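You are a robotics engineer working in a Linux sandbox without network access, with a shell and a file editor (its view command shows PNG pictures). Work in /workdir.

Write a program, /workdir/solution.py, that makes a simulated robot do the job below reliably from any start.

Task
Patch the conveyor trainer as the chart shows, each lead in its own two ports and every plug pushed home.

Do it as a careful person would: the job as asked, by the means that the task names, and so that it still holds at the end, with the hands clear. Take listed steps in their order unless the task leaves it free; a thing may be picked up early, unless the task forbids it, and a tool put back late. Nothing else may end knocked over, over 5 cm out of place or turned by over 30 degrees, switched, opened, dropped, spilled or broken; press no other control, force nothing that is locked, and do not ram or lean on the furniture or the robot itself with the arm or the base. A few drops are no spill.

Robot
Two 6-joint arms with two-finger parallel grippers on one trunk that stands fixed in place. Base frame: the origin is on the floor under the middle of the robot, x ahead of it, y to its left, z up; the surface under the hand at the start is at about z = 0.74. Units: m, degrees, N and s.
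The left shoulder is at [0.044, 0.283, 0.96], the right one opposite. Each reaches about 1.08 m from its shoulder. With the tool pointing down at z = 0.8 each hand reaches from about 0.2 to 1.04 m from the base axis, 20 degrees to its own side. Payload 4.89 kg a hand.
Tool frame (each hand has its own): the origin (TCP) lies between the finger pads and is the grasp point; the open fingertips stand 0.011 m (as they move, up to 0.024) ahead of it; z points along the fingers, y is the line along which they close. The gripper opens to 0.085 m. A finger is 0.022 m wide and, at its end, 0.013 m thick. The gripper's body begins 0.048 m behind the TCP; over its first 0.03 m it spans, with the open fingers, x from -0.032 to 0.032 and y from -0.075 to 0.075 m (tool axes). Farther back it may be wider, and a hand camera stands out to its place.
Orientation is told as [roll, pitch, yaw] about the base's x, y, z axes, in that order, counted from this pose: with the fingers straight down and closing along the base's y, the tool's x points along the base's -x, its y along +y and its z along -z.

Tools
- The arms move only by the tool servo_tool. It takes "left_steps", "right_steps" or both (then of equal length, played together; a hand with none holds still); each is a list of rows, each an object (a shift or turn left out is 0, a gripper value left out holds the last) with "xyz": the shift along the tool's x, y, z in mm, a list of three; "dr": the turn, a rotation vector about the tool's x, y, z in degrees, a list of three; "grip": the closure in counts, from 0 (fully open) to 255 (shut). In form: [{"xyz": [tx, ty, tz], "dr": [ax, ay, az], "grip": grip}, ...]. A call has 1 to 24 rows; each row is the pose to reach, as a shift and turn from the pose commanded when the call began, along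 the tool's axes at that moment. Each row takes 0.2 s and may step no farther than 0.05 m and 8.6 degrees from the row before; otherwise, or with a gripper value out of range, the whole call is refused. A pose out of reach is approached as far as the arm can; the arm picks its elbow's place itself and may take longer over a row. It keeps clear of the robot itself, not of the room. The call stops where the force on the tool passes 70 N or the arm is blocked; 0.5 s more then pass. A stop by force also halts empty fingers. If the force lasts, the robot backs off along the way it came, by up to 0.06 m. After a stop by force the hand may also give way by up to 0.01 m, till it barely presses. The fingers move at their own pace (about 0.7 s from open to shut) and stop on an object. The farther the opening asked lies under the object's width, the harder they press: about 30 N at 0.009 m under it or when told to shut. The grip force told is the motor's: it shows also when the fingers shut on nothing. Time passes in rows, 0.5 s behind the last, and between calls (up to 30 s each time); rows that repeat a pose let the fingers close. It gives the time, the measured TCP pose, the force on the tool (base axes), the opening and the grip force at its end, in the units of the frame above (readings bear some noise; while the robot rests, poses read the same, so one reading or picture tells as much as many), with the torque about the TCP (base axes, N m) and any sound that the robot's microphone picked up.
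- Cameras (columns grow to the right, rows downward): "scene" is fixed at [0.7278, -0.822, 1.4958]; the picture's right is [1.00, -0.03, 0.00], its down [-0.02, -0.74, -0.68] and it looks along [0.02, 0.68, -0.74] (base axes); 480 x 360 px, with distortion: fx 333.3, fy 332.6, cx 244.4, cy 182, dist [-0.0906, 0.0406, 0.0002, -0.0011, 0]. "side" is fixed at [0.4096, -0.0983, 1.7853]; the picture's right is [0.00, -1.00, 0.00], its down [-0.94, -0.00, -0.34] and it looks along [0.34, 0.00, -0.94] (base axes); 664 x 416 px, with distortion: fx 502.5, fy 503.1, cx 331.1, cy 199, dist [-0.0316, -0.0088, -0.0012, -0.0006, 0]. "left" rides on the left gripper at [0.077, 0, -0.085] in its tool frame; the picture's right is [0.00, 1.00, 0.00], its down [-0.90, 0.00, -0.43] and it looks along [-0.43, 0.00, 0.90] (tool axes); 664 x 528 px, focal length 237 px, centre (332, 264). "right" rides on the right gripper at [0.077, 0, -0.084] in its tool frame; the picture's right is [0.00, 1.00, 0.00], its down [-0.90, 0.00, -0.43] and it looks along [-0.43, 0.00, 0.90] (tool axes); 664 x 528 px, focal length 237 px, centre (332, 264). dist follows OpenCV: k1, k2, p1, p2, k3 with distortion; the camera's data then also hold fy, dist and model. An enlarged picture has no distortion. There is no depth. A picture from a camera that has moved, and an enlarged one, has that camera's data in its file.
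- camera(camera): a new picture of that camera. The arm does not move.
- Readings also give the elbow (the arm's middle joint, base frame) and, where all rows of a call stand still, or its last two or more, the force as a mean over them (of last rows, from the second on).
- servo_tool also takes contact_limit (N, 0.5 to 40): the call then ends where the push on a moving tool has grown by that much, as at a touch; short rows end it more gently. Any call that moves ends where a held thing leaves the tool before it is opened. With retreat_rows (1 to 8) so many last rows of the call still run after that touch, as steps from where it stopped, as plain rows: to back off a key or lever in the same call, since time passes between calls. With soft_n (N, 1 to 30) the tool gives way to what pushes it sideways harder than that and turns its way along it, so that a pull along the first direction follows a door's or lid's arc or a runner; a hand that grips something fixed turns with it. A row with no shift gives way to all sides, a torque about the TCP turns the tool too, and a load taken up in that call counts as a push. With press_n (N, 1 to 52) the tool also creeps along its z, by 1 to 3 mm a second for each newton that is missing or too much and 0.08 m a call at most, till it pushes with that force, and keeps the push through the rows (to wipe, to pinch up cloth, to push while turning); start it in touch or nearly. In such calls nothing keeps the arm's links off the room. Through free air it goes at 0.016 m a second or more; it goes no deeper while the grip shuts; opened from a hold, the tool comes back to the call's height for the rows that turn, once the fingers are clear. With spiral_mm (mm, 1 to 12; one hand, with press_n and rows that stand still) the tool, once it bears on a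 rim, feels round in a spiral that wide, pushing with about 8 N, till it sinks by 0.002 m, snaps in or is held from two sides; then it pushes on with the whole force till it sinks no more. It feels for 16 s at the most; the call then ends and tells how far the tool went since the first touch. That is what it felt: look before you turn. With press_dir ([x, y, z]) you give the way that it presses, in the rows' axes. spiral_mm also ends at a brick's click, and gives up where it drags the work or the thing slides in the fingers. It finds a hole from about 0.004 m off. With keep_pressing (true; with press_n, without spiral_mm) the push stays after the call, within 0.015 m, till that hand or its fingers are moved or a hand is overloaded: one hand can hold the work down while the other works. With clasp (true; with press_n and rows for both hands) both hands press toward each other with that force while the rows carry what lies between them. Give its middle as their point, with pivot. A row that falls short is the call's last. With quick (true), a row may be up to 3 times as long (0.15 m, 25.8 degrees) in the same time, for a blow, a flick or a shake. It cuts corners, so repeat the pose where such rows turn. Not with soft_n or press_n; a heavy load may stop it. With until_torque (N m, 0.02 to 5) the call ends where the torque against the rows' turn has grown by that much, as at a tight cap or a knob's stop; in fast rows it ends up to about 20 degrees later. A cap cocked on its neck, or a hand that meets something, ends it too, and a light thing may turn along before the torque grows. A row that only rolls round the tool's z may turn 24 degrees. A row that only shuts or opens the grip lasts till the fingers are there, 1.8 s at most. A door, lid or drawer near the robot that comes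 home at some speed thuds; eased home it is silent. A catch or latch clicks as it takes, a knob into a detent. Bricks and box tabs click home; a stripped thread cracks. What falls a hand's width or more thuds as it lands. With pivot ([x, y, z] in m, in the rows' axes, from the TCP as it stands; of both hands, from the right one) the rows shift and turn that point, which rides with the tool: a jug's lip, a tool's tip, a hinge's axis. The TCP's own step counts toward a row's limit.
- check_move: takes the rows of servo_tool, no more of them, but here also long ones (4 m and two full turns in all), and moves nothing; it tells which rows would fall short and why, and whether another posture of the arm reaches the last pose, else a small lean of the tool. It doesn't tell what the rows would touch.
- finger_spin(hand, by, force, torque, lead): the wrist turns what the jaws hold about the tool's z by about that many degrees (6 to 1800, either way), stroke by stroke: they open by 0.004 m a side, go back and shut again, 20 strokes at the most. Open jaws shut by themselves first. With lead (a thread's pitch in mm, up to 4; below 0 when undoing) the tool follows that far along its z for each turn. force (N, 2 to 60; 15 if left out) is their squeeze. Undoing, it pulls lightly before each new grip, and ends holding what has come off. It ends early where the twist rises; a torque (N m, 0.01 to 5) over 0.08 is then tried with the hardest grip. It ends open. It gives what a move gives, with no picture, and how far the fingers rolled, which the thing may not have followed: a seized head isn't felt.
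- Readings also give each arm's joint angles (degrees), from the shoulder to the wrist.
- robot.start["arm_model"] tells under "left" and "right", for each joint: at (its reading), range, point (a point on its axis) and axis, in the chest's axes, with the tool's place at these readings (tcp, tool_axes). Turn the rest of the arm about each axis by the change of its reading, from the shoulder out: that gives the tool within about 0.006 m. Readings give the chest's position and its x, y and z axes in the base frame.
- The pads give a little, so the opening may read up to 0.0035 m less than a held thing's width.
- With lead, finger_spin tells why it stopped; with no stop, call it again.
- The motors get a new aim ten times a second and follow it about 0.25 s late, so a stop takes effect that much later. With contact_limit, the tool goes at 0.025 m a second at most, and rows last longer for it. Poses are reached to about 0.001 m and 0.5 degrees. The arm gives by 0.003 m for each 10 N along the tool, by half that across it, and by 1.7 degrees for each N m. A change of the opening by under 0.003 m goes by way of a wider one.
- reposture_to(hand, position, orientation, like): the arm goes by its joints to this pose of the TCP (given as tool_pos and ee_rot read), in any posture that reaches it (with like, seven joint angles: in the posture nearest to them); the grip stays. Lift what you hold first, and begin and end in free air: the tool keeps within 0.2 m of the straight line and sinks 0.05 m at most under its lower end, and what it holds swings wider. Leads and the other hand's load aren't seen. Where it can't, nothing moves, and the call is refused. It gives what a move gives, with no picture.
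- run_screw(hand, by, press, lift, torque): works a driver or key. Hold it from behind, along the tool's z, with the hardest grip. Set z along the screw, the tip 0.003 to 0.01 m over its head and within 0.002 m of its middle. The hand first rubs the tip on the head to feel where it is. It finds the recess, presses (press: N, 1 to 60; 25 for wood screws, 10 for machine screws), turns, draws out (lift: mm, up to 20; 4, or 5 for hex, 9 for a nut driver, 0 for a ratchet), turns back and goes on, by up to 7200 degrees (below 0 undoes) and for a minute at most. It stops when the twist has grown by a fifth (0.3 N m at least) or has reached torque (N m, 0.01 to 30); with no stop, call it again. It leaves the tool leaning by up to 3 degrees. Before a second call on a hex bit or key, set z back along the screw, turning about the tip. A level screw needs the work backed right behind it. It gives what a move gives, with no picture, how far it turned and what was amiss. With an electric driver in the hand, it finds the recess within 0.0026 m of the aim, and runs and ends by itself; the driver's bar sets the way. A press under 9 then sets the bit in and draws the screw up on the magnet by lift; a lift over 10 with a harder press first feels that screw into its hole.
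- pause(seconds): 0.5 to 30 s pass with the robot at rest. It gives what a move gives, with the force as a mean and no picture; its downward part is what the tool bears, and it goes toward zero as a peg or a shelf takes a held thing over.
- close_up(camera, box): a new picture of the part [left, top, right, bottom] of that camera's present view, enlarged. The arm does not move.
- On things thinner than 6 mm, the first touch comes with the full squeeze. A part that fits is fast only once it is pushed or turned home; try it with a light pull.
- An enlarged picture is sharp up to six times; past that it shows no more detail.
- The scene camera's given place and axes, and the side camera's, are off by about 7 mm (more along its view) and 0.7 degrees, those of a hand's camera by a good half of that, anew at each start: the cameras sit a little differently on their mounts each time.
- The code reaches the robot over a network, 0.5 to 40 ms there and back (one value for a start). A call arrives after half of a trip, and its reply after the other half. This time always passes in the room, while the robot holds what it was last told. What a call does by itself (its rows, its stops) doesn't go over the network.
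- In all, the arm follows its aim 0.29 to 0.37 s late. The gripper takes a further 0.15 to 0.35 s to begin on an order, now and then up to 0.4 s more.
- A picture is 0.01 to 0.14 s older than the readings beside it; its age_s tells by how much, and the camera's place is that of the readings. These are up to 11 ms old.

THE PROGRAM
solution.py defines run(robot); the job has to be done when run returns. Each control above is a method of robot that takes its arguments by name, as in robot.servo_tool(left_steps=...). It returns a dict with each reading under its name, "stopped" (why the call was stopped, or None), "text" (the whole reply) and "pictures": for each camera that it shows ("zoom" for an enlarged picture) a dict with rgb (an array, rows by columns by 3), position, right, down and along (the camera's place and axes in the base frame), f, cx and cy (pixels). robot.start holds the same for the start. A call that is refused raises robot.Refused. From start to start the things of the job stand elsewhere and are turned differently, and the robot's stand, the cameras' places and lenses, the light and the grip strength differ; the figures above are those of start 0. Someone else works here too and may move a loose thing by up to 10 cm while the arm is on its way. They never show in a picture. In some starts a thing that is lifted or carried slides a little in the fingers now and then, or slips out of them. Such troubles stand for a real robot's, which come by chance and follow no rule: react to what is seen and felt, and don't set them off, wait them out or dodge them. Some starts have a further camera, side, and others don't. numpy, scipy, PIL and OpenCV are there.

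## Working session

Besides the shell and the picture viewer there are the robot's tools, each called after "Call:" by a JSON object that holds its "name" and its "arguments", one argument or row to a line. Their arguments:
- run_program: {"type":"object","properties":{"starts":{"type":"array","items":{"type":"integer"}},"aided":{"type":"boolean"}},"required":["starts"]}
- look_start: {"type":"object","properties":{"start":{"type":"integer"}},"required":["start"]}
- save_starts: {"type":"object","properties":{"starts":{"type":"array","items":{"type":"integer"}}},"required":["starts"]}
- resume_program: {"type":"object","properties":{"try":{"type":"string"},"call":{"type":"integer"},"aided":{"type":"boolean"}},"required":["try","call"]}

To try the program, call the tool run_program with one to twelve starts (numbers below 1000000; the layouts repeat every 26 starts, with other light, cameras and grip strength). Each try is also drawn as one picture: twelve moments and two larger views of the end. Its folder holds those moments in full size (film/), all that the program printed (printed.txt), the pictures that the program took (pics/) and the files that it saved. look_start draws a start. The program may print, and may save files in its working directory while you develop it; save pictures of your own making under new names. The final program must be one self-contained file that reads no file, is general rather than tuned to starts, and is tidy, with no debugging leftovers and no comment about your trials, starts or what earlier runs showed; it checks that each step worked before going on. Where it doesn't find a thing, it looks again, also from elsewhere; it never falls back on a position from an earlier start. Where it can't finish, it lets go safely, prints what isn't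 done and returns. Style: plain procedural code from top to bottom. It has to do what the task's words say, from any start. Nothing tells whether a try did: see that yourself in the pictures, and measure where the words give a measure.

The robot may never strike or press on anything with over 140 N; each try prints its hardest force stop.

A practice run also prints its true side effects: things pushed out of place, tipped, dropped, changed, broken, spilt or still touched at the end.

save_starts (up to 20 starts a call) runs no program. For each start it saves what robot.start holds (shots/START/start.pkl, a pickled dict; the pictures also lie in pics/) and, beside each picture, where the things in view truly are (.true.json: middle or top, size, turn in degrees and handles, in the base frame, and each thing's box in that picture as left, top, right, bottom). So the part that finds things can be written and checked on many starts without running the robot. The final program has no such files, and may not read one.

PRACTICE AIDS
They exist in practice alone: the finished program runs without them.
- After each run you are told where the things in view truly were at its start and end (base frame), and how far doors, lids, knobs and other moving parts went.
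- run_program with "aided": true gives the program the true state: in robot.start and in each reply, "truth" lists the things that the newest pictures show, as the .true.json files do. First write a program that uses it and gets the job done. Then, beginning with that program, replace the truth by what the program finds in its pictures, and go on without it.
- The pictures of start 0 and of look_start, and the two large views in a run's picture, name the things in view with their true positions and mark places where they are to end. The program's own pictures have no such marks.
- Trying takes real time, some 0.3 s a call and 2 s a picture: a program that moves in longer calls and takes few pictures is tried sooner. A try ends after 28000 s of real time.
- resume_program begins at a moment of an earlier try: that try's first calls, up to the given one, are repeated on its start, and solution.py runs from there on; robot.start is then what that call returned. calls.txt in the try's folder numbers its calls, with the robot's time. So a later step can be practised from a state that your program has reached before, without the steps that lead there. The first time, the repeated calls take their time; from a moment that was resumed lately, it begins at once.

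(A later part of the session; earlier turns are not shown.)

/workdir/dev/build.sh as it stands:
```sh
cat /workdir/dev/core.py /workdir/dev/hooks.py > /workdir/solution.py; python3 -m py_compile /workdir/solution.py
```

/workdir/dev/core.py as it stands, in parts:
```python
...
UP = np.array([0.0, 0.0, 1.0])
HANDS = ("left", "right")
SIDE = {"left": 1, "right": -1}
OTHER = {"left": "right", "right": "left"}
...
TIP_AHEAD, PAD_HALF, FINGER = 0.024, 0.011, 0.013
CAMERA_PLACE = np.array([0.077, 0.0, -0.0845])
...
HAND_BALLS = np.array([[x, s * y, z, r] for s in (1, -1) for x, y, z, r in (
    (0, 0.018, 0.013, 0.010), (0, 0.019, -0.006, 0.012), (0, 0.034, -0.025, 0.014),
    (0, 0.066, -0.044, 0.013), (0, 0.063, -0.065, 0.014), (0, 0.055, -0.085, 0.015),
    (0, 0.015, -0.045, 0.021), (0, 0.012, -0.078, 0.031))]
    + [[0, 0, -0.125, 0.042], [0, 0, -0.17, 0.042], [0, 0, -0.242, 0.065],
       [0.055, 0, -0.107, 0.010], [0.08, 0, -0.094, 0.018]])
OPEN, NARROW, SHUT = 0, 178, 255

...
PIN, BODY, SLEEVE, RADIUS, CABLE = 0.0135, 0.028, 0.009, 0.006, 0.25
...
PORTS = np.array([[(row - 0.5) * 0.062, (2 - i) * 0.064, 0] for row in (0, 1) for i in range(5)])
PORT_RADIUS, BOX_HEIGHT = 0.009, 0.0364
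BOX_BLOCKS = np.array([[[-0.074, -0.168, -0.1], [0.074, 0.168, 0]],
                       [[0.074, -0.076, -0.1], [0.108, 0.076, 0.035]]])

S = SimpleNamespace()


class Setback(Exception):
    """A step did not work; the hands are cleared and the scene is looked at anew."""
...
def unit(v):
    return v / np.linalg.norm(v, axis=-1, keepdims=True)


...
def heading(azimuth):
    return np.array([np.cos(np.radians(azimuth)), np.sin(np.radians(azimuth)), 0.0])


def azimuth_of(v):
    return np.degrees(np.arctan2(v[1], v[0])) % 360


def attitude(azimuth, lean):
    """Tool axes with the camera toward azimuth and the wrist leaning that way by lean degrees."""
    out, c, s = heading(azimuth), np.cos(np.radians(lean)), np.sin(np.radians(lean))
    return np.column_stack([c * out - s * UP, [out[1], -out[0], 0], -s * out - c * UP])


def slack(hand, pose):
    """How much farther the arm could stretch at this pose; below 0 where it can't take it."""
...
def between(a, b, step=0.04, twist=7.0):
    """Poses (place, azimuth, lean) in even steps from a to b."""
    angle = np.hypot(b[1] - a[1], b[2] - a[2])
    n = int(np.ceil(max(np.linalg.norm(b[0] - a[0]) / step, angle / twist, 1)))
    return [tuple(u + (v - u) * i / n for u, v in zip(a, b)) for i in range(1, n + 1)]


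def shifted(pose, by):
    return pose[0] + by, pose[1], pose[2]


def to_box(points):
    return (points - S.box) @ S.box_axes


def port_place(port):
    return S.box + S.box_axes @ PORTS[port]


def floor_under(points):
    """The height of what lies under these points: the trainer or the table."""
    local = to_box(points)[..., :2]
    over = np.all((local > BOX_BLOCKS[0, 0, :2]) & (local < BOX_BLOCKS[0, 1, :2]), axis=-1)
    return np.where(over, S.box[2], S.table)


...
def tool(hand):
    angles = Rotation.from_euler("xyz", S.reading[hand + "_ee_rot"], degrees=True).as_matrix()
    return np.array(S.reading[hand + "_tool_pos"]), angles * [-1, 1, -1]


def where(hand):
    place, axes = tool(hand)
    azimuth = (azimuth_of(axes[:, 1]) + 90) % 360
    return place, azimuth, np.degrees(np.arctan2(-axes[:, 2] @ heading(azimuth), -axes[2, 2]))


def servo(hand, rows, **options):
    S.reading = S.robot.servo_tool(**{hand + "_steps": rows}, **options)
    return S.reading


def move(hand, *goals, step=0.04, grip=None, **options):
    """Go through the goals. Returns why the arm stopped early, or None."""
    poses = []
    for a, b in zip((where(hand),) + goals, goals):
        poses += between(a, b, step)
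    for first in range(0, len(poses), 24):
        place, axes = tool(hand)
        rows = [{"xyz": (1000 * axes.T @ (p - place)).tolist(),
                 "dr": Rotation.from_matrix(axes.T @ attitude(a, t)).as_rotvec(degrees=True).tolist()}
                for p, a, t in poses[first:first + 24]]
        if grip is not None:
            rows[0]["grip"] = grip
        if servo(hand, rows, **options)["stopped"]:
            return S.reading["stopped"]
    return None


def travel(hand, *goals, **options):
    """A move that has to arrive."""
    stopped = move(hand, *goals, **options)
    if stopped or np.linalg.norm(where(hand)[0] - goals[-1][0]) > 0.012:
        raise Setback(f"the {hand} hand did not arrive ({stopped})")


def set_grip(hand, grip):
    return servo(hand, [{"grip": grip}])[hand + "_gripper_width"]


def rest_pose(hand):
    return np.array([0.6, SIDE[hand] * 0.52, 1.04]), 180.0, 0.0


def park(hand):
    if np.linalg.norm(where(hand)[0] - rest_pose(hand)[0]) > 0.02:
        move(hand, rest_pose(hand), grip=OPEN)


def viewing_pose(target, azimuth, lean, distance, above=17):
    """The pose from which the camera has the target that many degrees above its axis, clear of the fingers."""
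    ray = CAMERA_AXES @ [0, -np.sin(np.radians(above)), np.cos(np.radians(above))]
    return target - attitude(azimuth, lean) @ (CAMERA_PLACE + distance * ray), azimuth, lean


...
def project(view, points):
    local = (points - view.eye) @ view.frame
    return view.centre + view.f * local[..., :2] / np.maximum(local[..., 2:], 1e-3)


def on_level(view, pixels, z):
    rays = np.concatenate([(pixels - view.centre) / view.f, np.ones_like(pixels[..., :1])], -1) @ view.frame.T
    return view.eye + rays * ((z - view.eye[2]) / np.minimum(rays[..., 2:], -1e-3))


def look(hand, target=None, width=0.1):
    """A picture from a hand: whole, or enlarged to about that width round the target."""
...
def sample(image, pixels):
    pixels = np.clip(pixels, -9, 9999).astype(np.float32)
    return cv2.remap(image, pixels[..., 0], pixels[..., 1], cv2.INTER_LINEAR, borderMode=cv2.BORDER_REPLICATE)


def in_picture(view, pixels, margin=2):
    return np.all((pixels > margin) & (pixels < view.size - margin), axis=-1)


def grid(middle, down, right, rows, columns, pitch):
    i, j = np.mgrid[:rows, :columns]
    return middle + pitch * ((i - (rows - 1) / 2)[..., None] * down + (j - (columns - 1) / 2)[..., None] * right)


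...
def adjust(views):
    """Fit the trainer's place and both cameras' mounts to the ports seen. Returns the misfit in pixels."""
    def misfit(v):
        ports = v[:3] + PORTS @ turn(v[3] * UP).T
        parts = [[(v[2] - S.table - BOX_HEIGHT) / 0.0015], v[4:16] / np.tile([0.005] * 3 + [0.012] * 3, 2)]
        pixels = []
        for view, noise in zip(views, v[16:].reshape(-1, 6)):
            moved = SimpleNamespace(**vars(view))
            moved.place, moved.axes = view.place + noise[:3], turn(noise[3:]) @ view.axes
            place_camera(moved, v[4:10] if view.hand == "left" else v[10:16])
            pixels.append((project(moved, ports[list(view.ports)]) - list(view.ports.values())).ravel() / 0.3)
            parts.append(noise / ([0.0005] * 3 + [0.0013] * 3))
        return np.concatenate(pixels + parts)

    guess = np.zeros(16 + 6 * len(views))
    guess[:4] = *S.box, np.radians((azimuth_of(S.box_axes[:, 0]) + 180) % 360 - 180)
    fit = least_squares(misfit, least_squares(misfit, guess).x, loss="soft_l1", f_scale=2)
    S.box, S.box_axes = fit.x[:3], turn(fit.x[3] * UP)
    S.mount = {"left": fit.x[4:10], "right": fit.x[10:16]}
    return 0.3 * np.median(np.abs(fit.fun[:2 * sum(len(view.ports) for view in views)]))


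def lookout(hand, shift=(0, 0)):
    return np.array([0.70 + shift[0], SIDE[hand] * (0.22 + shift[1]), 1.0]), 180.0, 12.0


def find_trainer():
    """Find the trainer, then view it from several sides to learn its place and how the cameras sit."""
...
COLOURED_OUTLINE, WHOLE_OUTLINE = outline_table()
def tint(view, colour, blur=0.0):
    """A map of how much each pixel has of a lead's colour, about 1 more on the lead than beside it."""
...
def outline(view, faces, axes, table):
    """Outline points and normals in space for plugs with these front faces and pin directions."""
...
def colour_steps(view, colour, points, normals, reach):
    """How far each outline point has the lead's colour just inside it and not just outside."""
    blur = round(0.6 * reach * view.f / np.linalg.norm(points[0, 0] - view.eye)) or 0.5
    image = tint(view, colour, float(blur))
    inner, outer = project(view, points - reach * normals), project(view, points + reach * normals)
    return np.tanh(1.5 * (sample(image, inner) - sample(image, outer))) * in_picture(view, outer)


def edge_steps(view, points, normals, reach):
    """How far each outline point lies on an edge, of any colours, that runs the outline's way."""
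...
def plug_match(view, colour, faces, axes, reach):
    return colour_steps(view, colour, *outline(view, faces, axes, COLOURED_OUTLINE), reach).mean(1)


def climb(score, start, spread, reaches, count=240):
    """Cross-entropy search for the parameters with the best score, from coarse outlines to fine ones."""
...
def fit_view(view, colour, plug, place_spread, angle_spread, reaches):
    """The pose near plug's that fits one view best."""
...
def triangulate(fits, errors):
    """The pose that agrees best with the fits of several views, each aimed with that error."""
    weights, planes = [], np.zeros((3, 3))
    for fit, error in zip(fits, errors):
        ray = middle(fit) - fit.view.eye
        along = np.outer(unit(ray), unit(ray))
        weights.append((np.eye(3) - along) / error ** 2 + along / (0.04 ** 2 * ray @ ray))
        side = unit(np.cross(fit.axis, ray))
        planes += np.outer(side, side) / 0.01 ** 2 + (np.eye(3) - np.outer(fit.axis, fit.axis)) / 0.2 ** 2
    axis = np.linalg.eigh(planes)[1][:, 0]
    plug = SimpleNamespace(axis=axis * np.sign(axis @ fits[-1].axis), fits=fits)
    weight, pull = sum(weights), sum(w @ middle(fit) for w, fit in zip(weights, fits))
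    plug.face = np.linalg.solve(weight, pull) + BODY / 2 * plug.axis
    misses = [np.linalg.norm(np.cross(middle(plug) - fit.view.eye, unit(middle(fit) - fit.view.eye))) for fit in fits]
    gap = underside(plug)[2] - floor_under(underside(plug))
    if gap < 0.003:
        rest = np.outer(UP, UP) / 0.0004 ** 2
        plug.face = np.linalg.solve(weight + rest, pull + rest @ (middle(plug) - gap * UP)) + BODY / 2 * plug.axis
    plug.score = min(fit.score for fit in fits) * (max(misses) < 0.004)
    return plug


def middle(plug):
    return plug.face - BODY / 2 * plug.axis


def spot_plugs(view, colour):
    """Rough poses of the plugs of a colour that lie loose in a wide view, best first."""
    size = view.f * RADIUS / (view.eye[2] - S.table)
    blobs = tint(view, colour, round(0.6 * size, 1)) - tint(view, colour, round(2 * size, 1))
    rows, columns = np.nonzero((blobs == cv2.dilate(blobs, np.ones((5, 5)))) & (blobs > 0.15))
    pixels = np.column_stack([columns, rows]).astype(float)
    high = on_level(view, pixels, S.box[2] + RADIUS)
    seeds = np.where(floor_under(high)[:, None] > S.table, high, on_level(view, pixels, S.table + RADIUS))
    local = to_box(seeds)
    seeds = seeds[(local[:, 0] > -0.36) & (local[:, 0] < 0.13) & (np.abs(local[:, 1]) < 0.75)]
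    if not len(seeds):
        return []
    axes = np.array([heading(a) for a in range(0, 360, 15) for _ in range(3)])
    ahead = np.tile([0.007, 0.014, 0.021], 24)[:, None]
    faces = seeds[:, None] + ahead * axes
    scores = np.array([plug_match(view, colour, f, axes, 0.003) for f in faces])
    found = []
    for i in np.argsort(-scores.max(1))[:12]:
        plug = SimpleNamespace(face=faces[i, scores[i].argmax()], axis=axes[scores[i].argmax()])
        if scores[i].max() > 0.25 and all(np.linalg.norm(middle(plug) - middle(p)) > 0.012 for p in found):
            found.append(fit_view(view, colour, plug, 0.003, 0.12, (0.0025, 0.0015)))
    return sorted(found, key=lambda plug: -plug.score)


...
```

```bash
cd /workdir && cp dev/core.py dev/core_v2.py && python3 - <<'EOF'
s=open('dev/core.py').read()

# ---- moving
s=s.replace('''def where(hand):
    place, axes = tool(hand)
    azimuth = (azimuth_of(axes[:, 1]) + 90) % 360
''','''def where(hand):
    place, axes = tool(hand)
    azimuth = unwrapped(azimuth_of(axes[:, 1]) + 90, S.azimuth[hand])
''')
s=s.replace('''def attitude(azimuth, lean):''','''def unwrapped(angle, near):
    return near + (angle - near + 180) % 360 - 180


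def attitude(azimuth, lean):''')
s=s.replace('''        if servo(hand, rows, **options)["stopped"]:
            return S.reading["stopped"]
    return None
''','''        stopped = servo(hand, rows, **options)["stopped"]
        place, axes = tool(hand)
        S.azimuth[hand] = min(poses[first:first + 24], key=lambda pose: np.linalg.norm(pose[0] - place)
                              + np.linalg.norm(attitude(*pose[1:]) - axes))[1]
        if stopped:
            return stopped
    return None
''')
s=s.replace('''def park(hand):
    if np.linalg.norm(where(hand)[0] - rest_pose(hand)[0]) > 0.02:
        move(hand, rest_pose(hand), grip=OPEN)
''','''def fly(hand, goal, grip=OPEN):
    """Take an empty hand to a pose, over the cables where the straight way isn't free."""
    start, route = where(hand), [goal]
    room = np.array([clearance(pose) for pose in between(start, goal, 0.02)])
    if room[:, 0].min() < min(room[0, 0], room[-1, 0], 0.02) - 0.002 or room[:, 1].max() > room[[0, -1], 1].max():
        route = [shifted(pose, UP * max(S.box[2] + 0.19 - pose[0][2], 0)) for pose in (start, goal)] + route
    return move(hand, *route, grip=grip)


def park(hand):
    if np.linalg.norm(where(hand)[0] - rest_pose(hand)[0]) > 0.02:
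        fly(hand, rest_pose(hand))
''')
s=s.replace("np.radians((azimuth_of(S.box_axes[:, 0]) + 180) % 360 - 180)","np.radians(unwrapped(azimuth_of(S.box_axes[:, 0]), 0))")
s=s.replace("OPEN, NARROW, SHUT = 0, 178, 255","OPEN, AJAR, NARROW, SHUT = 0, 178, 198, 255")
s=s.replace('''                       [[0.074, -0.076, -0.1], [0.108, 0.076, 0.035]]])''','''                       [[0.074, -0.076, -0.1], [0.108, 0.076, 0.035]],
                       [[0.15, -0.35, -0.1], [0.5, 0.35, 0.25]]])''')
s=s.replace('''S = SimpleNamespace()
''','''COLOURS = ("red", "green", "blue", "yellow", "white")

S = SimpleNamespace()
''',1)

a=s.index('def spot_plugs(')
s=s[:a]+'''def standing(port, height=0.0):
    return SimpleNamespace(face=port_place(port) + height * UP, axis=-UP)


def spot_plugs(view, colour):
    """Rough poses of the plugs of a colour that lie loose in a wide view, best first."""
    size = view.f * RADIUS / (view.eye[2] - S.table)
    blobs = tint(view, colour, round(0.6 * size, 1)) - tint(view, colour, round(2 * size, 1))
    rows, columns = np.nonzero((blobs == cv2.dilate(blobs, np.ones((5, 5)))) & (blobs > 0.15))
    pixels = np.column_stack([columns, rows]).astype(float)
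    for port in S.seated:
        stem = project(view, port_place(port) + np.outer(np.linspace(0, BODY + SLEEVE, 6), UP))
        pixels = pixels[np.linalg.norm(pixels[:, None] - stem, axis=2).min(1) > 1.5 * size]
    high = on_level(view, pixels, S.box[2] + RADIUS)
    seeds = np.where(floor_under(high)[:, None] > S.table, high, on_level(view, pixels, S.table + RADIUS))
    local = to_box(seeds)
    seeds = seeds[(local[:, 0] > -0.33) & (local[:, 0] < 0.15) & (np.abs(local[:, 1]) < 0.7)]
    if not len(seeds):
        return []
    axes = np.array([heading(a) for a in range(0, 360, 15) for _ in range(3)])
    faces = seeds[:, None] + np.tile([0.007, 0.014, 0.021], 24)[:, None] * axes
    scores = np.array([plug_match(view, colour, f, axes, 0.003) for f in faces])
    found = []
    for i in np.argsort(-scores.max(1))[:12]:
        plug = SimpleNamespace(face=faces[i, scores[i].argmax()], axis=axes[scores[i].argmax()])
        if scores[i].max() > 0.25 and all(np.linalg.norm(middle(plug) - middle(p)) > 0.012 for p in found):
            found.append(fit_view(view, colour, plug, 0.003, 0.12, (0.0025, 0.0015)))
    return sorted(found, key=lambda plug: -plug.score)


def survey(colour, again):
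    """Rough poses of a lead's loose plugs, from a wide view of each hand; from other places when asked again."""
    S.survey, found = [], []
    for hand in HANDS:
        fly(hand, lookout(hand, [(0, 0), (0.06, -0.06), (-0.04, 0.14)][again % 3]))
        S.survey.append(look(hand))
        found += spot_plugs(S.survey[-1], colour)
    tied = [port_place(port) for port in S.chart[colour] if port in S.seated]
    plugs = []
    for plug in sorted(found, key=lambda plug: -plug.score):
        if (plug.score > 0.4 and all(np.linalg.norm(middle(plug) - middle(p)) > 0.025 for p in plugs)
                and all(np.linalg.norm(middle(plug) - place) < CABLE + 0.04 for place in tied)):
            plug.fits = [plug]
            plugs.append(plug)
    return plugs


def covered(views, points, but):
    """How far leads of other colours than that one lie at each of these points, from 0 to 1."""
    total, count = 0, 0
    for view in views:
        if ("others", but) not in view.tints:
            size = int(0.02 * view.f / np.linalg.norm(points.mean((0, 1)) - view.eye)) | 1
            maps = [cv2.morphologyEx(tint(view, c, 0.5), cv2.MORPH_TOPHAT, np.ones((size, size)))
                    for c in COLOURS if c != but]
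            view.tints["others", but] = np.clip(4 * np.max(maps, axis=0) - 1.4, 0, 1)
        pixels = project(view, points)
        total = total + sample(view.tints["others", but], pixels) * in_picture(view, pixels)
        count = count + in_picture(view, pixels)
    return total / np.maximum(count, 1)


def in_sight(eye, target):
    """Whether the trainer stays out of the line of sight."""
    line = to_box(target + np.linspace(0.03, 1, 60)[:, None] * (eye - target) - RADIUS / 2 * UP)
    return not any(np.all((line > low) & (line < high), axis=1).any() for low, high in BOX_BLOCKS)


def eye_at(pose):
    return pose[0] + attitude(*pose[1:]) @ CAMERA_PLACE


def is_free(hand, pose):
    hard, soft = clearance(pose)
    return slack(hand, pose) > 0.004 and hard > 0.02 and soft == 0


def measure_plug(hand, colour, plug):
    """The pose of a loose plug from two enlarged views that stand well apart."""
    target, fits = middle(plug), []
    poses = [viewing_pose(target, azimuth, lean, distance) for azimuth in range(90, 271, 20)
             for lean, distance in ((-8, 0.29), (14, 0.27), (33, 0.27), (20, 0.36))]
    poses = [pose for pose in poses if is_free(hand, pose) and in_sight(eye_at(pose), target)]
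    normals = [np.cross(plug.axis, eye_at(pose) - target) / np.linalg.norm(eye_at(pose) - target) ** 1.3
               for pose in poses]
    pairs = [(np.linalg.norm(np.cross(normals[i], normals[j])) - abs(poses[i][1] - poses[j][1]) / 2000
              + S.random.uniform(0, 0.03), i, j) for i in range(len(poses)) for j in range(i)]
    if not pairs:
        raise Setback(f"the {colour} plug is out of sight")
    for i in sorted(max(pairs)[1:], key=lambda i: abs(poses[i][1] - where(hand)[1])):
        fly(hand, poses[i])
        fits.append(fit_view(look(hand, target, 0.13), colour, plug, 0.007, 0.25, (0.005, 0.003, 0.0015, 0.0007)))
        if fits[-1].score < 0.45:
            return fits[-1]
    return triangulate(fits, [0.001, 0.001])


def align(view, port):
    """Shift the view's eye till the port lies where the picture shows it. Returns the shift."""
    place = port_place(port)
    sight = unit(place - view.eye)
    side = unit(np.cross(sight, UP))
    shifts = np.array([side, np.cross(side, sight)])
    spokes = np.array([heading(a) for a in range(0, 360, 8)])
    normals = unit(np.cross(sight, np.cross(UP, spokes)))
    grey = cv2.GaussianBlur(np.log(view.rgb.max(2) + 25), (0, 0), 1.5)

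    def score(v, reach):
        rim = (place + v @ shifts)[:, None] + PORT_RADIUS * spokes
        outer, inner = (sample(grey, project(view, rim + k * reach * normals)) for k in (1, -1))
        return np.tanh((outer - inner) / 0.3).mean(1)

    shift, view.port_match = climb(score, np.zeros(2), [0.002, 0.002], (0.0012, 0.0005))
    shift = -shift @ shifts if view.port_match > 0.45 and np.linalg.norm(shift) < 0.006 else np.zeros(3)
    view.eye = view.eye + shift
    return shift


def outline_steps(view, colour, points, normals, reach):
    """The evidence for each point of the whole outline, from edges and from the colour."""
    steps = edge_steps(view, points, normals, reach) - 0.2
    if colour != "white":
        n = len(COLOURED_OUTLINE)
        steps[:, :n] += 0.5 * colour_steps(view, colour, points[:, :n], normals[:, :n], reach) - 0.15
    return steps


def fit_held(view, colour, place, axes, guess):
    """The pose of the plug between the pads, in tool axes, from a view of its side."""
    eye = (view.eye - place) @ axes

    def poses(v):
        angles = np.radians(grasp_angle(guess)) + v[:, 2]
        pins = np.column_stack([np.sin(angles), 0 * angles, np.cos(angles)])
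        return middle(guess) + v[:, :2] @ [[1, 0, 0], [0, 0, 1]] + BODY / 2 * pins, pins

    def score(v, reach):
        faces, pins = poses(v)
        points, normals = outline(view, place + faces @ axes.T, pins @ axes.T, WHOLE_OUTLINE)
        local, seen = (points - place) @ axes, 1
        for depth in (RADIUS, RADIUS + FINGER):
            crossing = local + (eye - local) * np.maximum(depth - local[..., 1:2] * np.sign(eye[1]), 0) / abs(eye[1])
            outside = np.maximum(np.abs(crossing[..., 0]) - PAD_HALF, crossing[..., 2] - TIP_AHEAD)
            seen = seen * np.clip(outside / 0.001 - 0.3, 0, 1)
        return np.mean(outline_steps(view, colour, points, normals, reach) * seen, axis=1)

    spread = np.array([0.004, 0.004, 0.18])
    tries = S.random.normal(size=(5000, 3)) * spread
    starts = [np.zeros(3)]
    for start in tries[np.argsort(-score(tries, 0.001))[:60]]:
        if len(starts) < 6 and all(np.linalg.norm((start - other) / spread) > 0.6 for other in starts):
            starts.append(start)
    fits = [climb(score, start, spread / 4, (0.0008, 0.0004), 120) for start in starts]
    best, match = max(fits, key=lambda fit: fit[1] - 0.003 * np.sum((fit[0] / spread) ** 2))
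    faces, pins = poses(best[None])
    return SimpleNamespace(face=faces[0], axis=pins[0], score=match)


def standing_height(view, colour, port):
    """How far a plug of that colour stands proud of the port; None where the view shows no such plug."""
    align(view, port)
    sight = unit(port_place(port) - view.eye)
    side = unit(np.cross(sight, UP))

    def score(v, reach):
        axes = unit(-UP + v[:, 2:] * side)
        faces = port_place(port) + v[:, :1] * side + v[:, 1:2] * UP
        points, normals = outline(view, faces, axes, COLOURED_OUTLINE)
        return outline_steps(view, colour, points, normals, reach).mean(1)

    fits = [climb(score, [0, h, 0], [0.0007, 0.0015, 0.02], (0.0008, 0.0004), 100) for h in (0, 0.004, 0.008)]
    best, view.match = max(fits, key=lambda fit: fit[1])
    return best[1] if view.match > 0.15 and abs(best[0]) < 0.003 else None


# ---------------------------------------------------------------- planning

def loop_points(a, b):
    """Where a cable stands between two ports."""
    a, b = port_place(a), port_place(b)
    rise = np.sqrt(CABLE ** 2 - np.linalg.norm(b - a) ** 2) / 2.4
    t = np.linspace(0, np.pi, 17)[:, None]
    return a + (b - a) * (1 - np.cos(t)) / 2 + UP * (BODY + SLEEVE + rise * np.sin(t))


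def clearance(pose, but=None):
    """The hand's least distance from solid things, and how deep it stands among the patched cables."""
    if S.box is None:
        return 1.0, 0.0
    centres, radii = pose[0] + HAND_BALLS[:, :3] @ attitude(*pose[1:]).T, HAND_BALLS[:, 3]
    local, hard, soft = to_box(centres), [], 0.0
    for low, high in BOX_BLOCKS:
        hard.append(np.linalg.norm(local - np.clip(local, low, high), axis=1) - radii)
    hard.append(np.where(HAND_BALLS[:, 2] < 0, centres[:, 2] - radii - S.table, 1))
    for port in S.seated.keys() - {but}:
        stem = np.clip(local, PORTS[port], PORTS[port] + UP * (BODY + SLEEVE))
        hard.append(np.linalg.norm(local - stem, axis=1) - radii - RADIUS)
    for ports in S.chart.values():
        if but not in ports and all(port in S.seated for port in ports):
            gaps = np.linalg.norm(centres[:, None] - loop_points(*ports), axis=2) - radii[:, None]
            soft += np.maximum(0.015 - gaps.min(0), 0).sum()
    return np.min(hard), soft


def grasp_pose(plug, angle, azimuth):
    """The pose that takes a plug by the fingertips, the tool's z at that angle to its pin."""
    lean = angle - 90 + np.degrees(np.arctan2(-plug.axis[2], plug.axis @ heading(azimuth)))
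    axes = attitude(azimuth, lean)
    across = unit(np.cross(axes[:, 1], plug.axis))
    corner = plug.face - (0.0045 + 2 * PAD_HALF * np.sin(np.radians(angle))) * plug.axis - 0.009 * across
    tips = corner + np.outer([0, 2 * PAD_HALF], axes[:, 0])
    corner = corner + across * max(floor_under(middle(plug)) - tips[:, 2].min(), 0) / max(across[2], 0.5)
    return corner - axes @ [-PAD_HALF, 0, TIP_AHEAD], azimuth, lean


def in_tool(plug, place, axes):
    return SimpleNamespace(face=(plug.face - place) @ axes * [1, 0, 1], axis=unit(plug.axis @ axes * [1, 0, 1]))


def grasp_angle(held):
    return np.degrees(np.arctan2(held.axis[0], held.axis[2]))


def holding_pose(held, tip, azimuth, tilt=0):
    """The pose that has the held plug's tip at that place, its pin turned by tilt from straight down."""
    lean = grasp_angle(held) - tilt
    return tip - attitude(azimuth, lean) @ (held.face + PIN * held.axis), azimuth, lean


def plan_insertion(hand, held, port):
    """The cost and azimuth of the best way to lean the hand at a port."""
    options = [(np.inf, None)]
    easy = 180 - SIDE[hand] * (60 if port >= 5 else 10)
    for azimuth in np.arange(95.0, 266.0, 10):
        home = holding_pose(held, port_place(port) - PIN * UP, azimuth)
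        room = min(slack(hand, home), slack(hand, shifted(home, 0.05 * UP)))
        if room > 0:
            hard, soft = clearance(home, port)
            if hard > 0.002:
                options.append((3 * soft + 10 * max(0.025 - room, 0) + abs(azimuth - easy) / 400, azimuth))
    return min(options, key=lambda option: option[0])


def usual_hold(port, angle=40):
    place, azimuth, lean = grasp_pose(standing(port), angle, 180)
    return in_tool(standing(port), place, attitude(azimuth, lean))


def best_hand(port):
    """The cost, azimuth and hand of the best way to a port."""
    return min((plan_insertion(hand, usual_hold(port), port) + (hand,) for hand in HANDS), key=lambda way: way[0])


def crowding(views, colour, plug):
    """How much other leads lie where the fingers have to go beside a plug."""
    ahead = heading(azimuth_of(plug.axis))
    centre = middle(plug) - 0.005 * ahead
    centre[2] = floor_under(centre) + 0.004
    cover = covered(views, grid(centre, ahead, np.cross(UP, ahead), 18, 50, 0.001), colour)
    return min(cover.sum() / 60, 1.5)


def plan_grasp(colour, plug, port):
    """The cheapest way to take a plug, for the port or only to lay it down better; None where there is none."""
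    options, azimuth = [], azimuth_of(plug.axis)
    detour = min(best_hand(port)[0], 1) + 0.4
    burden = (crowding([fit.view for fit in plug.fits], colour, plug)
              + 0.4 * sum(np.linalg.norm(middle(plug) - place) < 0.015 for place in S.failures))
    for hand in HANDS:
        for angle in (35, 40, 45, 50, 55, 60, 70, 80, 90):
            pose = grasp_pose(plug, angle, azimuth)
            room = min(slack(hand, pose), slack(hand, shifted(pose, 0.1 * UP)))
            hard, soft = clearance(pose)
            if room > 0 and hard > 0.003:
                cost = (burden + 3 * soft + 10 * max(0.025 - room, 0) + 15 * max(0.012 - hard, 0)
                        + abs(angle - (40 if port >= 5 else 48)) / 150)
                held = in_tool(plug, pose[0], attitude(*pose[1:]))
                onward = plan_insertion(hand, held, port)[0] if angle <= 60 else np.inf
                options.append(SimpleNamespace(cost=cost + min(onward, detour), direct=onward < detour,
                                               hand=hand, angle=angle, azimuth=azimuth, plug=plug))
    return min(options, key=lambda option: option.cost, default=None)


def choose_grasp(colour, port, again):
    """Find and measure the lead's loose plugs, the most promising first. Returns the plan for the best."""
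    loose = sum(p not in S.seated for p in S.chart[colour])
    leads, plans, real = [], [], 0
    for plug in survey(colour, again)[:5]:
        plan = plan_grasp(colour, plug, port)
        hand = plan.hand if plan else max(HANDS, key=lambda h: SIDE[h] * plug.face[1])
        leads.append((min(plan.cost if plan else 9, 1) + 5 * max(0.75 - plug.score, 0), hand, plug))
    for promise, hand, rough in sorted(leads, key=lambda lead: lead[0]):
        if real == loose or any(plan.cost < promise + 0.3 for plan in plans):
            break
        park(OTHER[hand])
        plug = measure_plug(hand, colour, rough)
        if plug.score > 0.5:
            real += 1
            plans += [plan for plan in [plan_grasp(colour, plug, port)] if plan]
    return min(plans, key=lambda plan: plan.cost, default=None)


def landing_place(colour, port, bearing):
    """A free spot in front of the trainer for the other end of a lead that goes to this port."""
    def cost(b):
        spot = port_place(port) + 0.19 * heading(b)
        spot[2] = S.table + 0.004
        return 6 * covered(S.survey, grid(spot, heading(0), heading(90), 20, 20, 0.003), colour).mean() + abs(b - bearing) / 80

    return port_place(port) + 0.205 * heading(min(np.arange(bearing - 15, bearing + 16, 5), key=cost))


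def resting_place(hand, colour, held, port):
    """Where to lay the held plug so that it lies free and can be taken for the port: its tip and azimuth."""
    tied = [p for p in S.chart[colour] if p in S.seated]
    if tied:
        spots = [(port_place(tied[0]) + heading(b) * (0.21 if tied[0] >= 5 else 0.17), b) for b in range(150, 211, 10)]
    else:
        spots = [(S.box + S.box_axes @ [x, y, 0], b) for b in (90, 270)
                 for x in (-0.13, -0.155, -0.18, -0.205) for y in np.arange(-0.45, 0.46, 0.075)]
    taker, options = best_hand(port)[2], []
    for tip, azimuth in spots:
        tip[2] = S.table + RADIUS
        ahead = heading(azimuth)
        pose = holding_pose(held, tip, azimuth, min(90, grasp_angle(held) + 52))
        ends = [SimpleNamespace(face=tip - PIN * ahead, axis=ahead)]
        if not tied:
            ends.append(SimpleNamespace(face=tip - (CABLE + 2 * (BODY + SLEEVE)) * ahead, axis=-ahead))
        room = max(slack(taker, grasp_pose(end, 40, azimuth_of(end.axis))) for end in ends)
        if min(slack(hand, pose), slack(hand, shifted(pose, 0.1 * UP))) > 0.004 and clearance(pose)[0] > 0.002:
            strip = grid((ends[0].face + ends[-1].face) / 2 - 0.01 * ahead, ahead, np.cross(UP, ahead),
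                         16 if tied else 90, 16, 0.004)
            options.append((10 * covered(S.survey, strip, colour).mean() + 10 * max(0.06 - room, 0)
                            + abs(to_box(tip)[0] + 0.165) + 0.2 * abs(strip[..., 1].mean())
                            + S.random.uniform(0, 0.02), tip, azimuth))
    if not options:
        raise Setback(f"there is no place to lay the {colour} plug")
    return min(options, key=lambda option: option[0])[1:]


# ---------------------------------------------------------------- handling

def pick(colour, plan):
    """Take a plug. Returns its pose in tool axes and whether the pads have all of its width."""
    hand, plug = plan.hand, plan.plug
    park(OTHER[hand])
    pose = grasp_pose(plug, plan.angle, plan.azimuth)
    away = unit(UP + unit(np.cross(attitude(*pose[1:])[:, 1], plug.axis)))
    fly(hand, shifted(pose, 0.11 * away), NARROW)
    travel(hand, shifted(pose, 0.035 * away), step=0.02)
    near = fit_view(look(hand, middle(plug), 0.09), colour, plug, 0.003, 0.08, (0.003, 0.0015, 0.0007))
    if plug.fits:
        plug = triangulate(plug.fits + [near], [0.001] * len(plug.fits) + [0.0002])
        if plug.score < 0.4:
            raise Setback(f"the {colour} plug is no longer where it was")
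        pose = grasp_pose(plug, plan.angle, unwrapped(azimuth_of(plug.axis), plan.azimuth))
    S.failures.append(middle(plug))
    travel(hand, shifted(pose, 0.017 * away), step=0.01)
    move(hand, pose, step=0.005, contact_limit=3)
    short = (where(hand)[0] - pose[0]) @ away
    if short > 0.0065:
        raise Setback(f"the fingers met something {1000 * short:.0f} mm short of the {colour} plug")
    if short > 0.0028:
        move(hand, shifted(where(hand), 0.001 * away))
    held = in_tool(plug, *tool(hand))
    width = set_grip(hand, SHUT)
    if not 0.0095 < width < 0.0138:
        raise Setback(f"the fingers closed to {1000 * width:.1f} mm on the {colour} plug")
    S.held = SimpleNamespace(hand=hand, colour=colour, plug=held)
    travel(hand, shifted(where(hand), 0.035 * UP), step=0.01)
    return held, short <= 0.0028 and width > 0.0108


def hang_over(hand, held, spot, azimuth):
    """Lift a loose lead clear of the table and lower it till its free plug stands on that spot."""
    place, turned, _ = where(hand)
    hang = np.array([*(spot + 0.07 * heading(azimuth))[:2], S.table + 0.26])
    risen = np.array([*(place - 0.1 * heading(turned))[:2], hang[2] + 0.03])
    front = np.array([min(hang[0], risen[0]), risen[1], hang[2]])
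    travel(hand, holding_pose(held, risen, turned, 60), holding_pose(held, front, (turned + azimuth) / 2, 35),
           holding_pose(held, hang, azimuth, 20), step=0.025)
    spy()
    travel(hand, holding_pose(held, hang - 0.07 * UP, azimuth, 20), step=0.012)
    spy()


def lay_down(hand, colour, held, port):
    """Lay the held plug flat on a free part of the table and let go."""
    tip, azimuth = resting_place(hand, colour, held, port)
    tilt = min(90, grasp_angle(held) + 52)
    if any(p in S.seated for p in S.chart[colour]):
        travel(hand, holding_pose(held, tip - 0.05 * heading(azimuth) + 0.075 * UP, azimuth, tilt / 2), step=0.02)
    else:
        hang_over(hand, held, tip - (CABLE + 0.05) * heading(azimuth), azimuth)
    travel(hand, holding_pose(held, tip + 0.025 * UP, azimuth, tilt), step=0.02)
    move(hand, holding_pose(held, tip - 0.001 * UP, azimuth, tilt), step=0.005, contact_limit=2)
    let_go(hand)
    spy()


def let_go(hand):
    """Open the fingers a little and draw them back along their own line."""
    set_grip(hand, AJAR)
    S.held = None
    pose = where(hand)
    back = shifted(pose, -0.05 * attitude(*pose[1:])[:, 2] if pose[2] > 0 else 0.04 * UP)
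    move(hand, back, shifted(back, 0.05 * heading(pose[1]) * (pose[2] > 0) + 0.1 * UP), step=0.02)


def carry(hand, colour, held, port):
    """Bring the held plug upright to its port, low, so that its cable stays stretched out behind it."""
    azimuth = plan_insertion(hand, held, port)[1]
    target = port_place(port)
    if azimuth is None:
        raise Setback("the port can't be reached with this grasp")
    if not any(p in S.seated for p in S.chart[colour]):
        blocked = port - 5 in S.seated
        bearing = azimuth + 60 * SIDE[hand] if blocked else np.clip(azimuth + 75 * SIDE[hand], 165, 195)
        hang_over(hand, held, landing_place(colour, port, bearing), azimuth)
        entry = target + 0.07 * heading(azimuth + 30 * SIDE[hand]) + 0.05 * UP
    else:
        entry = target + 0.07 * heading(azimuth) + 0.035 * UP
    travel(hand, holding_pose(held, entry, azimuth), step=0.015)
    spy()
    travel(hand, holding_pose(held, target + 0.02 * heading(azimuth) + 0.02 * UP, azimuth), step=0.012)


def side_view(hand, target, again):
    """A low view of the fingers of that hand from the other hand's camera."""
    other, sideways = OTHER[hand], where(hand)[1] + 90 * SIDE[hand]
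    poses = [viewing_pose(target, sideways - SIDE[hand] * swing, lean, distance, 0)
             for swing in (20, 35, 5, 48) for lean, distance in ((52, 0.3), (48, 0.38))]
    poses = [pose for pose in poses if is_free(other, pose)]
    if not poses:
        return None
    pose = poses[2 * again % len(poses)]
    if np.linalg.norm(pose[0] - where(other)[0]) > 0.015:
        fly(other, pose)
    return look(other, target, 0.12)


def aim(hand, colour, held, port, again):
    """Hold the plug just over its port and see how it sits in the fingers.

    Returns its pose in tool axes, the hand's azimuth, and how far the port lies from where the readings put it.
    """
    for attempt in range(again, again + 4):
        azimuth = plan_insertion(hand, held, port)[1]
        if azimuth is None:
            raise Setback(f"the {colour} plug has turned too far in the fingers")
        travel(hand, holding_pose(held, port_place(port) + 0.013 * UP, azimuth), step=0.008)
        side = side_view(hand, port_place(port) + (0.013 + PIN) * UP, attempt)
        own = look(hand, port_place(port) + (0.008 + PIN) * UP, 0.11)
        shift = align(own, port)
        if side is None:
            break
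        align(side, port)
        place, axes = tool(hand)
        seen = fit_held(side, colour, place + shift, axes, held)
        note(own, side, colour, held, seen, shift)
        if seen.score > 0.09:
            settled = abs(grasp_angle(seen) - grasp_angle(held)) < 7 and np.linalg.norm(seen.face - held.face) < 0.007
            held = S.held.plug = seen
            if settled:
                break
    return held, azimuth, -shift


def note(*a):
    pass


def spy():
    pass


def press(hand, force, **options):
    """Push straight down. Returns whether the plug was heard to snap home."""
    down = (tool(hand)[1].T @ -UP).tolist()
    return "snap" in servo(hand, [{"xyz": [0, 0, 0]}] * 4, press_n=force, press_dir=down, **options)["text"]


def pin_depth(hand, held, mouth):
    place, axes = tool(hand)
    return mouth[2] - (place + axes @ (held.face + PIN * held.axis))[2]


def insert(hand, colour, held, port):
    """Push the held plug home in its port and let go."""
    for again in range(4):
        held, azimuth, shift = aim(hand, colour, held, port, again)
        mouth = port_place(port) + shift
        travel(hand, holding_pose(held, mouth + 0.009 * UP, azimuth), holding_pose(held, mouth + 0.002 * UP, azimuth),
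               step=0.004)
        home = press(hand, 16, spiral_mm=4)
        if not home and pin_depth(hand, held, mouth) > 0.005:
            home = press(hand, 24) or pin_depth(hand, held, mouth) > PIN - 0.001
        pin_depth(hand, held, mouth)
        if home:
            S.seated[port] = colour
            let_go(hand)
            return
        lifted = shifted(where(hand), 0.03 * UP)
        travel(hand, lifted, shifted(lifted, 0.025 * heading(azimuth)), step=0.008)
    raise Setback(f"the {colour} plug did not go in")


def take_standing(colour, port, height):
    """Take a plug that stands in a port and draw it out."""
    _, azimuth, hand = best_hand(port)
    if azimuth is None:
        raise Setback(f"the {colour} plug can't be reached in its port")
    plug = standing(port, height)
    plug.fits = []
    held, _ = pick(colour, SimpleNamespace(hand=hand, plug=plug, angle=40, azimuth=azimuth))
    del S.seated[port]
    return hand, held


def patch_end(colour, again):
    """Bring one more plug of a lead into its port, or at least into a better place."""
    port = max(p for p in S.chart[colour] if p not in S.seated)
    plan = choose_grasp(colour, port, again)
    if plan is None:
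        raise Setback(f"no loose {colour} plug can be taken")
    held, firm = pick(colour, plan)
    if plan.direct and firm:
        carry(plan.hand, colour, held, port)
        insert(plan.hand, colour, held, port)
    else:
        lay_down(plan.hand, colour, held, port)


def clear_hands():
    """Lay down what a hand still holds, and lift both hands out of the work."""
    if S.held and S.reading[S.held.hand + "_gripper_width"] > 0.008:
        try:
            lay_down(S.held.hand, S.held.colour, S.held.plug, max(S.chart[S.held.colour]))
        except Setback:
            move(S.held.hand, shifted(where(S.held.hand), -0.3 * UP), step=0.01, contact_limit=3)
    S.held = None
    for hand in HANDS:
        if where(hand)[0][2] < S.table + 0.12:
            let_go(hand)
        park(hand)


def inspect():
    """Look at every plug that should stand in a port. Returns how far each stands proud; None where none is seen."""
    heights = dict.fromkeys(S.seated)
    for hand, azimuth, lean in (("left", 160, 42), ("right", 200, 42), ("left", 125, 35), ("right", 235, 35)):
        doubtful = [port for port, height in heights.items() if height is None or height > 0.0015]
        if doubtful:
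            park(OTHER[hand])
            fly(hand, viewing_pose(S.box, azimuth, lean, 0.34, 10))
        for port in doubtful:
            height = standing_height(look(hand, port_place(port) + 0.015 * UP, 0.1), S.seated[port], port)
            if height is not None:
                heights[port] = height if heights[port] is None else min(height, heights[port])
    return heights


def run(robot):
    S.robot, S.reading, S.random = robot, robot.start, np.random.default_rng(0)
    S.table, S.box, S.held, S.seated, S.failures = 0.74, None, None, {}, []
    S.azimuth = dict.fromkeys(HANDS, 180.0)
    S.mount = {hand: np.zeros(6) for hand in HANDS}
    S.balance = {hand: np.ones(3, np.float32) for hand in HANDS}
    S.lens = {hand: dict(f=p["f"], centre=np.array([p["cx"], p["cy"]]), size=np.array(p["rgb"].shape[1::-1]))
              for hand, p in robot.start["pictures"].items() if hand in HANDS}
    S.chart = {"white": (4, 8), "green": (3, 7), "red": (2, 9), "yellow": (0, 6), "blue": (1, 5)}
    find_trainer()
    for colour in S.chart:
        again = 0
        for _ in range(6):
            if all(port in S.seated for port in S.chart[colour]):
                break
            try:
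                patch_end(colour, again)
            except Setback as why:
                print("setback:", why)
                again += 1
                clear_hands()
    print(inspect())
    clear_hands()
'''
s=s.replace("(max(misses) < 0.004)","(max(misses) < 0.006)").replace("if gap < 0.003:","if gap < 0.0035:")
open('dev/core.py','w').write(s)
EOF
cat > dev/hooks.py <<'EOF'


# ================= development hooks
import pickle as _pk, time as _time, os as _os
np.set_printoptions(precision=4, suppress=True, linewidth=220)
_D = SimpleNamespace(views=[], truth=None, n=0, ev=[])
class _Rob:
    def __init__(s, r): s._r = r; s.start = r.start; s.Refused = r.Refused
    def __getattr__(s, k):
        f = getattr(s._r, k)
        def g(**kw):
            r = f(**kw); _D.n += 1
            if 'truth' in r: _D.truth = r['truth']
            if k in ('servo_tool', 'pause'):
                ex = [l for l in r['text'].split('\n') if not l.startswith(('left_', 'right_', 'chest', 't:', 'left joints', 'right joints'))]
                ex = [e.replace('the force on the tool changed by as much as was asked', 'TOUCH').replace('it sank and bears again, or is held from two sides', 'SANK').split('; the commanded')[0].replace(' tool went since the first touch', ' went') for e in ex]
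                if ex: print(f'   [{_D.n} t={r["t"]}]', [e[:150] for e in ex])
            return r
        return g
def _fmt(p): return f"c={(p.face - 0.0115 * p.axis).round(3)} az={azimuth_of(p.axis):.0f} tilt={np.degrees(np.arccos(np.clip(-p.axis[2],-1,1))):.1f} s={getattr(p, 'score', 0):.2f}"
def _true(colour, p):
    T = [t for t in (_D.truth or []) if t['name'] == colour + ' plug']
    if not T: return ''
    c = p.face - 0.0115 * p.axis; t = min(T, key=lambda t: np.linalg.norm(c - t['centre']))
    return f" | err {(1000 * (c - t['centre'])).round(1)} tilt {t['tilt']}"
def _wrap(name, after=None, before=None):
    if name not in globals(): return
    f = globals()[name]
    def g(*a, **k):
        if before: before(*a, **k)
        r = f(*a, **k)
        if after: after(r, *a, **k)
        return r
    globals()[name] = g
def _look(v, *a, **k):
    v.n = _D.n; v.truth = _D.truth; v.idx = len(_D.views)
    d = dict(vars(v)); d['rgb'] = cv2.imencode('.png', v.rgb.astype(np.uint8))[1]; d['tints'] = {}
    d['state'] = {k: (dict(x) if isinstance(x, dict) else list(x) if isinstance(x, list) else x) for k, x in vars(S).items() if k not in ('robot', 'reading', 'random', 'survey', 'held')}
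    _D.views.append(d)
_wrap('look', _look)
_wrap('adjust', lambda r, v: print('adjust', round(r, 3), [len(x.ports) for x in v], S.box, round(azimuth_of(S.box_axes[:, 0]), 2), {h: (1000 * m).round(1) for h, m in S.mount.items()}))
_wrap('survey', lambda r, c, a: [print(f'  spot v{p.view.idx}', c, _fmt(p), _true(c, p)) for p in r[:5] if _VERB])
def _meas(r, h, c, p):
    fits = getattr(r, 'fits', [r]); _D.ev.append(('measure', [f.view.idx for f in fits], c, p.face, p.axis))
    print(f'  measure v{fits[0].view.idx}', h, c, _fmt(r), [round(float(f.score), 2) for f in fits], _true(c, r))
_wrap('measure_plug', _meas)
def note(own, side, c, g, r, shift):
    h = own.hand; p, R = tool(h); w = SimpleNamespace(face=p + shift + R @ r.face, axis=R @ r.axis, score=r.score)
    _D.ev.append(('held', own.idx, c, g.face, g.axis, side.idx, h))
    print(f'  held v{side.idx}', c, f's={r.score:.2f} ports {own.port_match:.2f} {side.port_match:.2f}', _true(c, w), f'| d {(1000 * (r.face - g.face)).round(1)} ang {grasp_angle(g):.1f}->{grasp_angle(r):.1f} shift {(1000 * shift).round(1)} az {where(h)[1]:.0f}')
_wrap('pick', lambda r, c, p: print('  picked firm', r[1], 'w', S.reading[p.hand + '_gripper_width']),
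      lambda c, p: print(f'  pick v{len(_D.views)} call {_D.n}', p.hand, 'angle', p.angle, 'az', round(p.azimuth), 'cost', round(getattr(p, 'cost', -1), 2), 'direct', getattr(p, 'direct', None), 'crowd', round(float(crowding([f.view for f in p.plug.fits], c, p.plug)), 2) if p.plug.fits else None))
_wrap('pin_depth', lambda r, *a: print('  depth', round(1000 * r, 1)))
_wrap('lay_down', None, lambda *a: print('  LAY DOWN call', _D.n))
_wrap('landing_place', lambda r, c, p, b: print('  landing', r[:2].round(3), 'bearing', b, round(azimuth_of(r - port_place(p)))))
_wrap('standing_height', lambda r, v, c, p: (_D.ev.append(('stand', v.idx, c, p)), print(f'  stand v{v.idx}', c, p, r if r is None else round(1000 * r, 1), 'match', round(v.match, 2), round(v.port_match, 2))))
_wrap('patch_end', None, lambda c, *a: print('==', c, 'call', _D.n, 't', S.reading['t']))
_VERB = False
_SPY = False
def spy():
    if _SPY: S.robot.close_up(camera='side', box=[150, 20, 520, 300])
_run = run
def run(robot):
    t0 = _time.time()
    try: _run(_Rob(robot))
    finally:
        _pk.dump((_D.views, _D.ev), open('log.pkl', 'wb')); print('seated', len(S.seated), 'real', round(_time.time() - t0), 'cpu', round(_time.process_time()))
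EOF
sh dev/build.sh; python3 -m pyflakes dev/core.py 2>/dev/null | head
```

```text
(no output)
```

Call:
{"name": "run_program", "arguments": {
  "starts": [2],
  "aided": true
}}

```text
start 2: the program crashed; ended at 620 s after 347 calls; force stops 0; side effects: io blue lead b is still touched; picture: runs/013_start2/film.png
truly, at the start (base frame, m): yellow lead middle [0.615, 0.041, 0.743]; yellow plug middle [0.623, 0.189, 0.746], turned 177.0 degrees; yellow plug middle [0.607, -0.108, 0.746], turned 177.0 degrees; blue lead middle [0.688, -0.374, 0.743]; blue plug middle [0.677, -0.227, 0.746], turned -178.0 degrees; blue plug middle [0.709, -0.521, 0.746], turned -171.0 degrees; green lead middle [0.66, 0.034, 0.743]; green plug middle [0.66, 0.183, 0.746], turned -179.0 degrees; green plug middle [0.66, -0.114, 0.746], turned -179.0 degrees; red lead middle [0.649, -0.195, 0.743]; red plug middle [0.642, -0.047, 0.746], turned -177.0 degrees; red plug middle [0.659, -0.343, 0.746], turned -176.0 degrees; white lead middle [0.711, 0.148, 0.743]; white plug middle [0.723, 0.296, 0.746], turned 176.0 degrees; white plug middle [0.699, 0.0, 0.746], turned 176.0 degrees
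truly, at the end (base frame, m): yellow lead middle [0.84, -0.04, 0.828]; yellow plug middle [0.809, 0.028, 0.788], turned 48.0 degrees; yellow plug middle [0.871, -0.036, 0.788], turned 114.0 degrees; blue lead middle [0.827, 0.051, 0.96]; blue plug middle [0.805, 0.016, 0.82], turned 136.0 degrees; blue plug middle [0.802, 0.09, 1.02], turned 163.0 degrees; green lead middle [0.864, -0.16, 0.851]; green plug middle [0.871, -0.1, 0.788], turned -66.0 degrees; green plug middle [0.809, -0.164, 0.788], turned -133.0 degrees; red lead middle [0.839, -0.165, 0.821]; red plug middle [0.809, -0.1, 0.788], turned 44.0 degrees; red plug middle [0.871, -0.229, 0.788], turned -159.0 degrees; white lead middle [0.878, -0.211, 0.83]; white plug middle [0.871, -0.164, 0.788], turned -65.0 degrees; white plug middle [0.809, -0.228, 0.788], turned -131.0 degrees; patch chart middle [1.132, -0.035, 0.873], turned -96.0 degrees
0.89 [0.89, 0.89]  | err [ 0.8 -0.3 -0.9] tilt 90
  measure v95 right blue c=[ 0.709 -0.521  0.745] az=279 tilt=90.3 s=0.89 [0.89, 0.89]  | err [ 0.4  0.2 -0.9] tilt 90
  pick v97 call 337 right angle 35 az 279 cost 1.8 direct True crowd 1.37
   [342 t=607.4] ['stopped in row 4 (right hand): TOUCH']
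  picked firm True w 0.0117
  landing [0.888 0.232] bearing 85.0 85
   [346 t=620.5] ['right hand out of reach, approached as far as the arm can: row 20 (row 20: joint 3 at its end (1 is at the shoulder); short by 0.014 m and 1.0 degrees']
seated 8 real 547 cpu 50
Traceback (most recent call last):
  File "solution.py", line 1144, in run
    try: _run(_Rob(robot))
         ~~~~^^^^^^^^^^^^^
  File "solution.py", line 1073, in run
    patch_end(colour, again)
    ~~~~~~~~~^^^^^^^^^^^^^^^
  File "solution.py", line 1110, in g
    r = f(*a, **k)
  File "solution.py", line 1022, in patch_end
    carry(plan.hand, colour, held, port)
    ~~~~~^^^^^^^^^^^^^^^^^^^^^^^^^^^^^^^
  File "solution.py", line 913, in carry
    hang_over(hand, held, landing_place(colour, port, bearing), azimuth)
    ~~~~~~~~~^^^^^^^^^^^^^^^^^^^^^^^^^^^^^^^^^^^^^^^^^^^^^^^^^^^^^^^^^^^
  File "solution.py", line 874, in hang_over
    travel(hand, holding_pose(held, risen, turned, 60), holding_pose(held, front, (turned + azimuth) / 2, 35),
    ~~~~~~^^^^^^^^^^^^^^^^^^^^^^^^^^^^^^^^^^^^^^^^^^^^^^^^^^^^^^^^^^^^^^^^^^^^^^^^^^^^^^^^^^^^^^^^^^^^^^^^^^^^
  File "solution.py", line 158, in travel
    stopped = move(hand, *goals, **options)
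  File "solution.py", line 147, in move
    stopped = servo(hand, rows, **options)["stopped"]
              ~~~~~^^^^^^^^^^^^^^^^^^^^^^^
  File "solution.py", line 131, in servo
    S.reading = S.robot.servo_tool(**{hand + "_steps": rows}, **options)
                ~~~~~~~~~~~~~~~~~~^^^^^^^^^^^^^^^^^^^^^^^^^^^^^^^^^^^^^^
  File "solution.py", line 1091, in g
    r = f(**kw); _D.n += 1
Refused: row 1 steps farther than a row can; nothing moved
```

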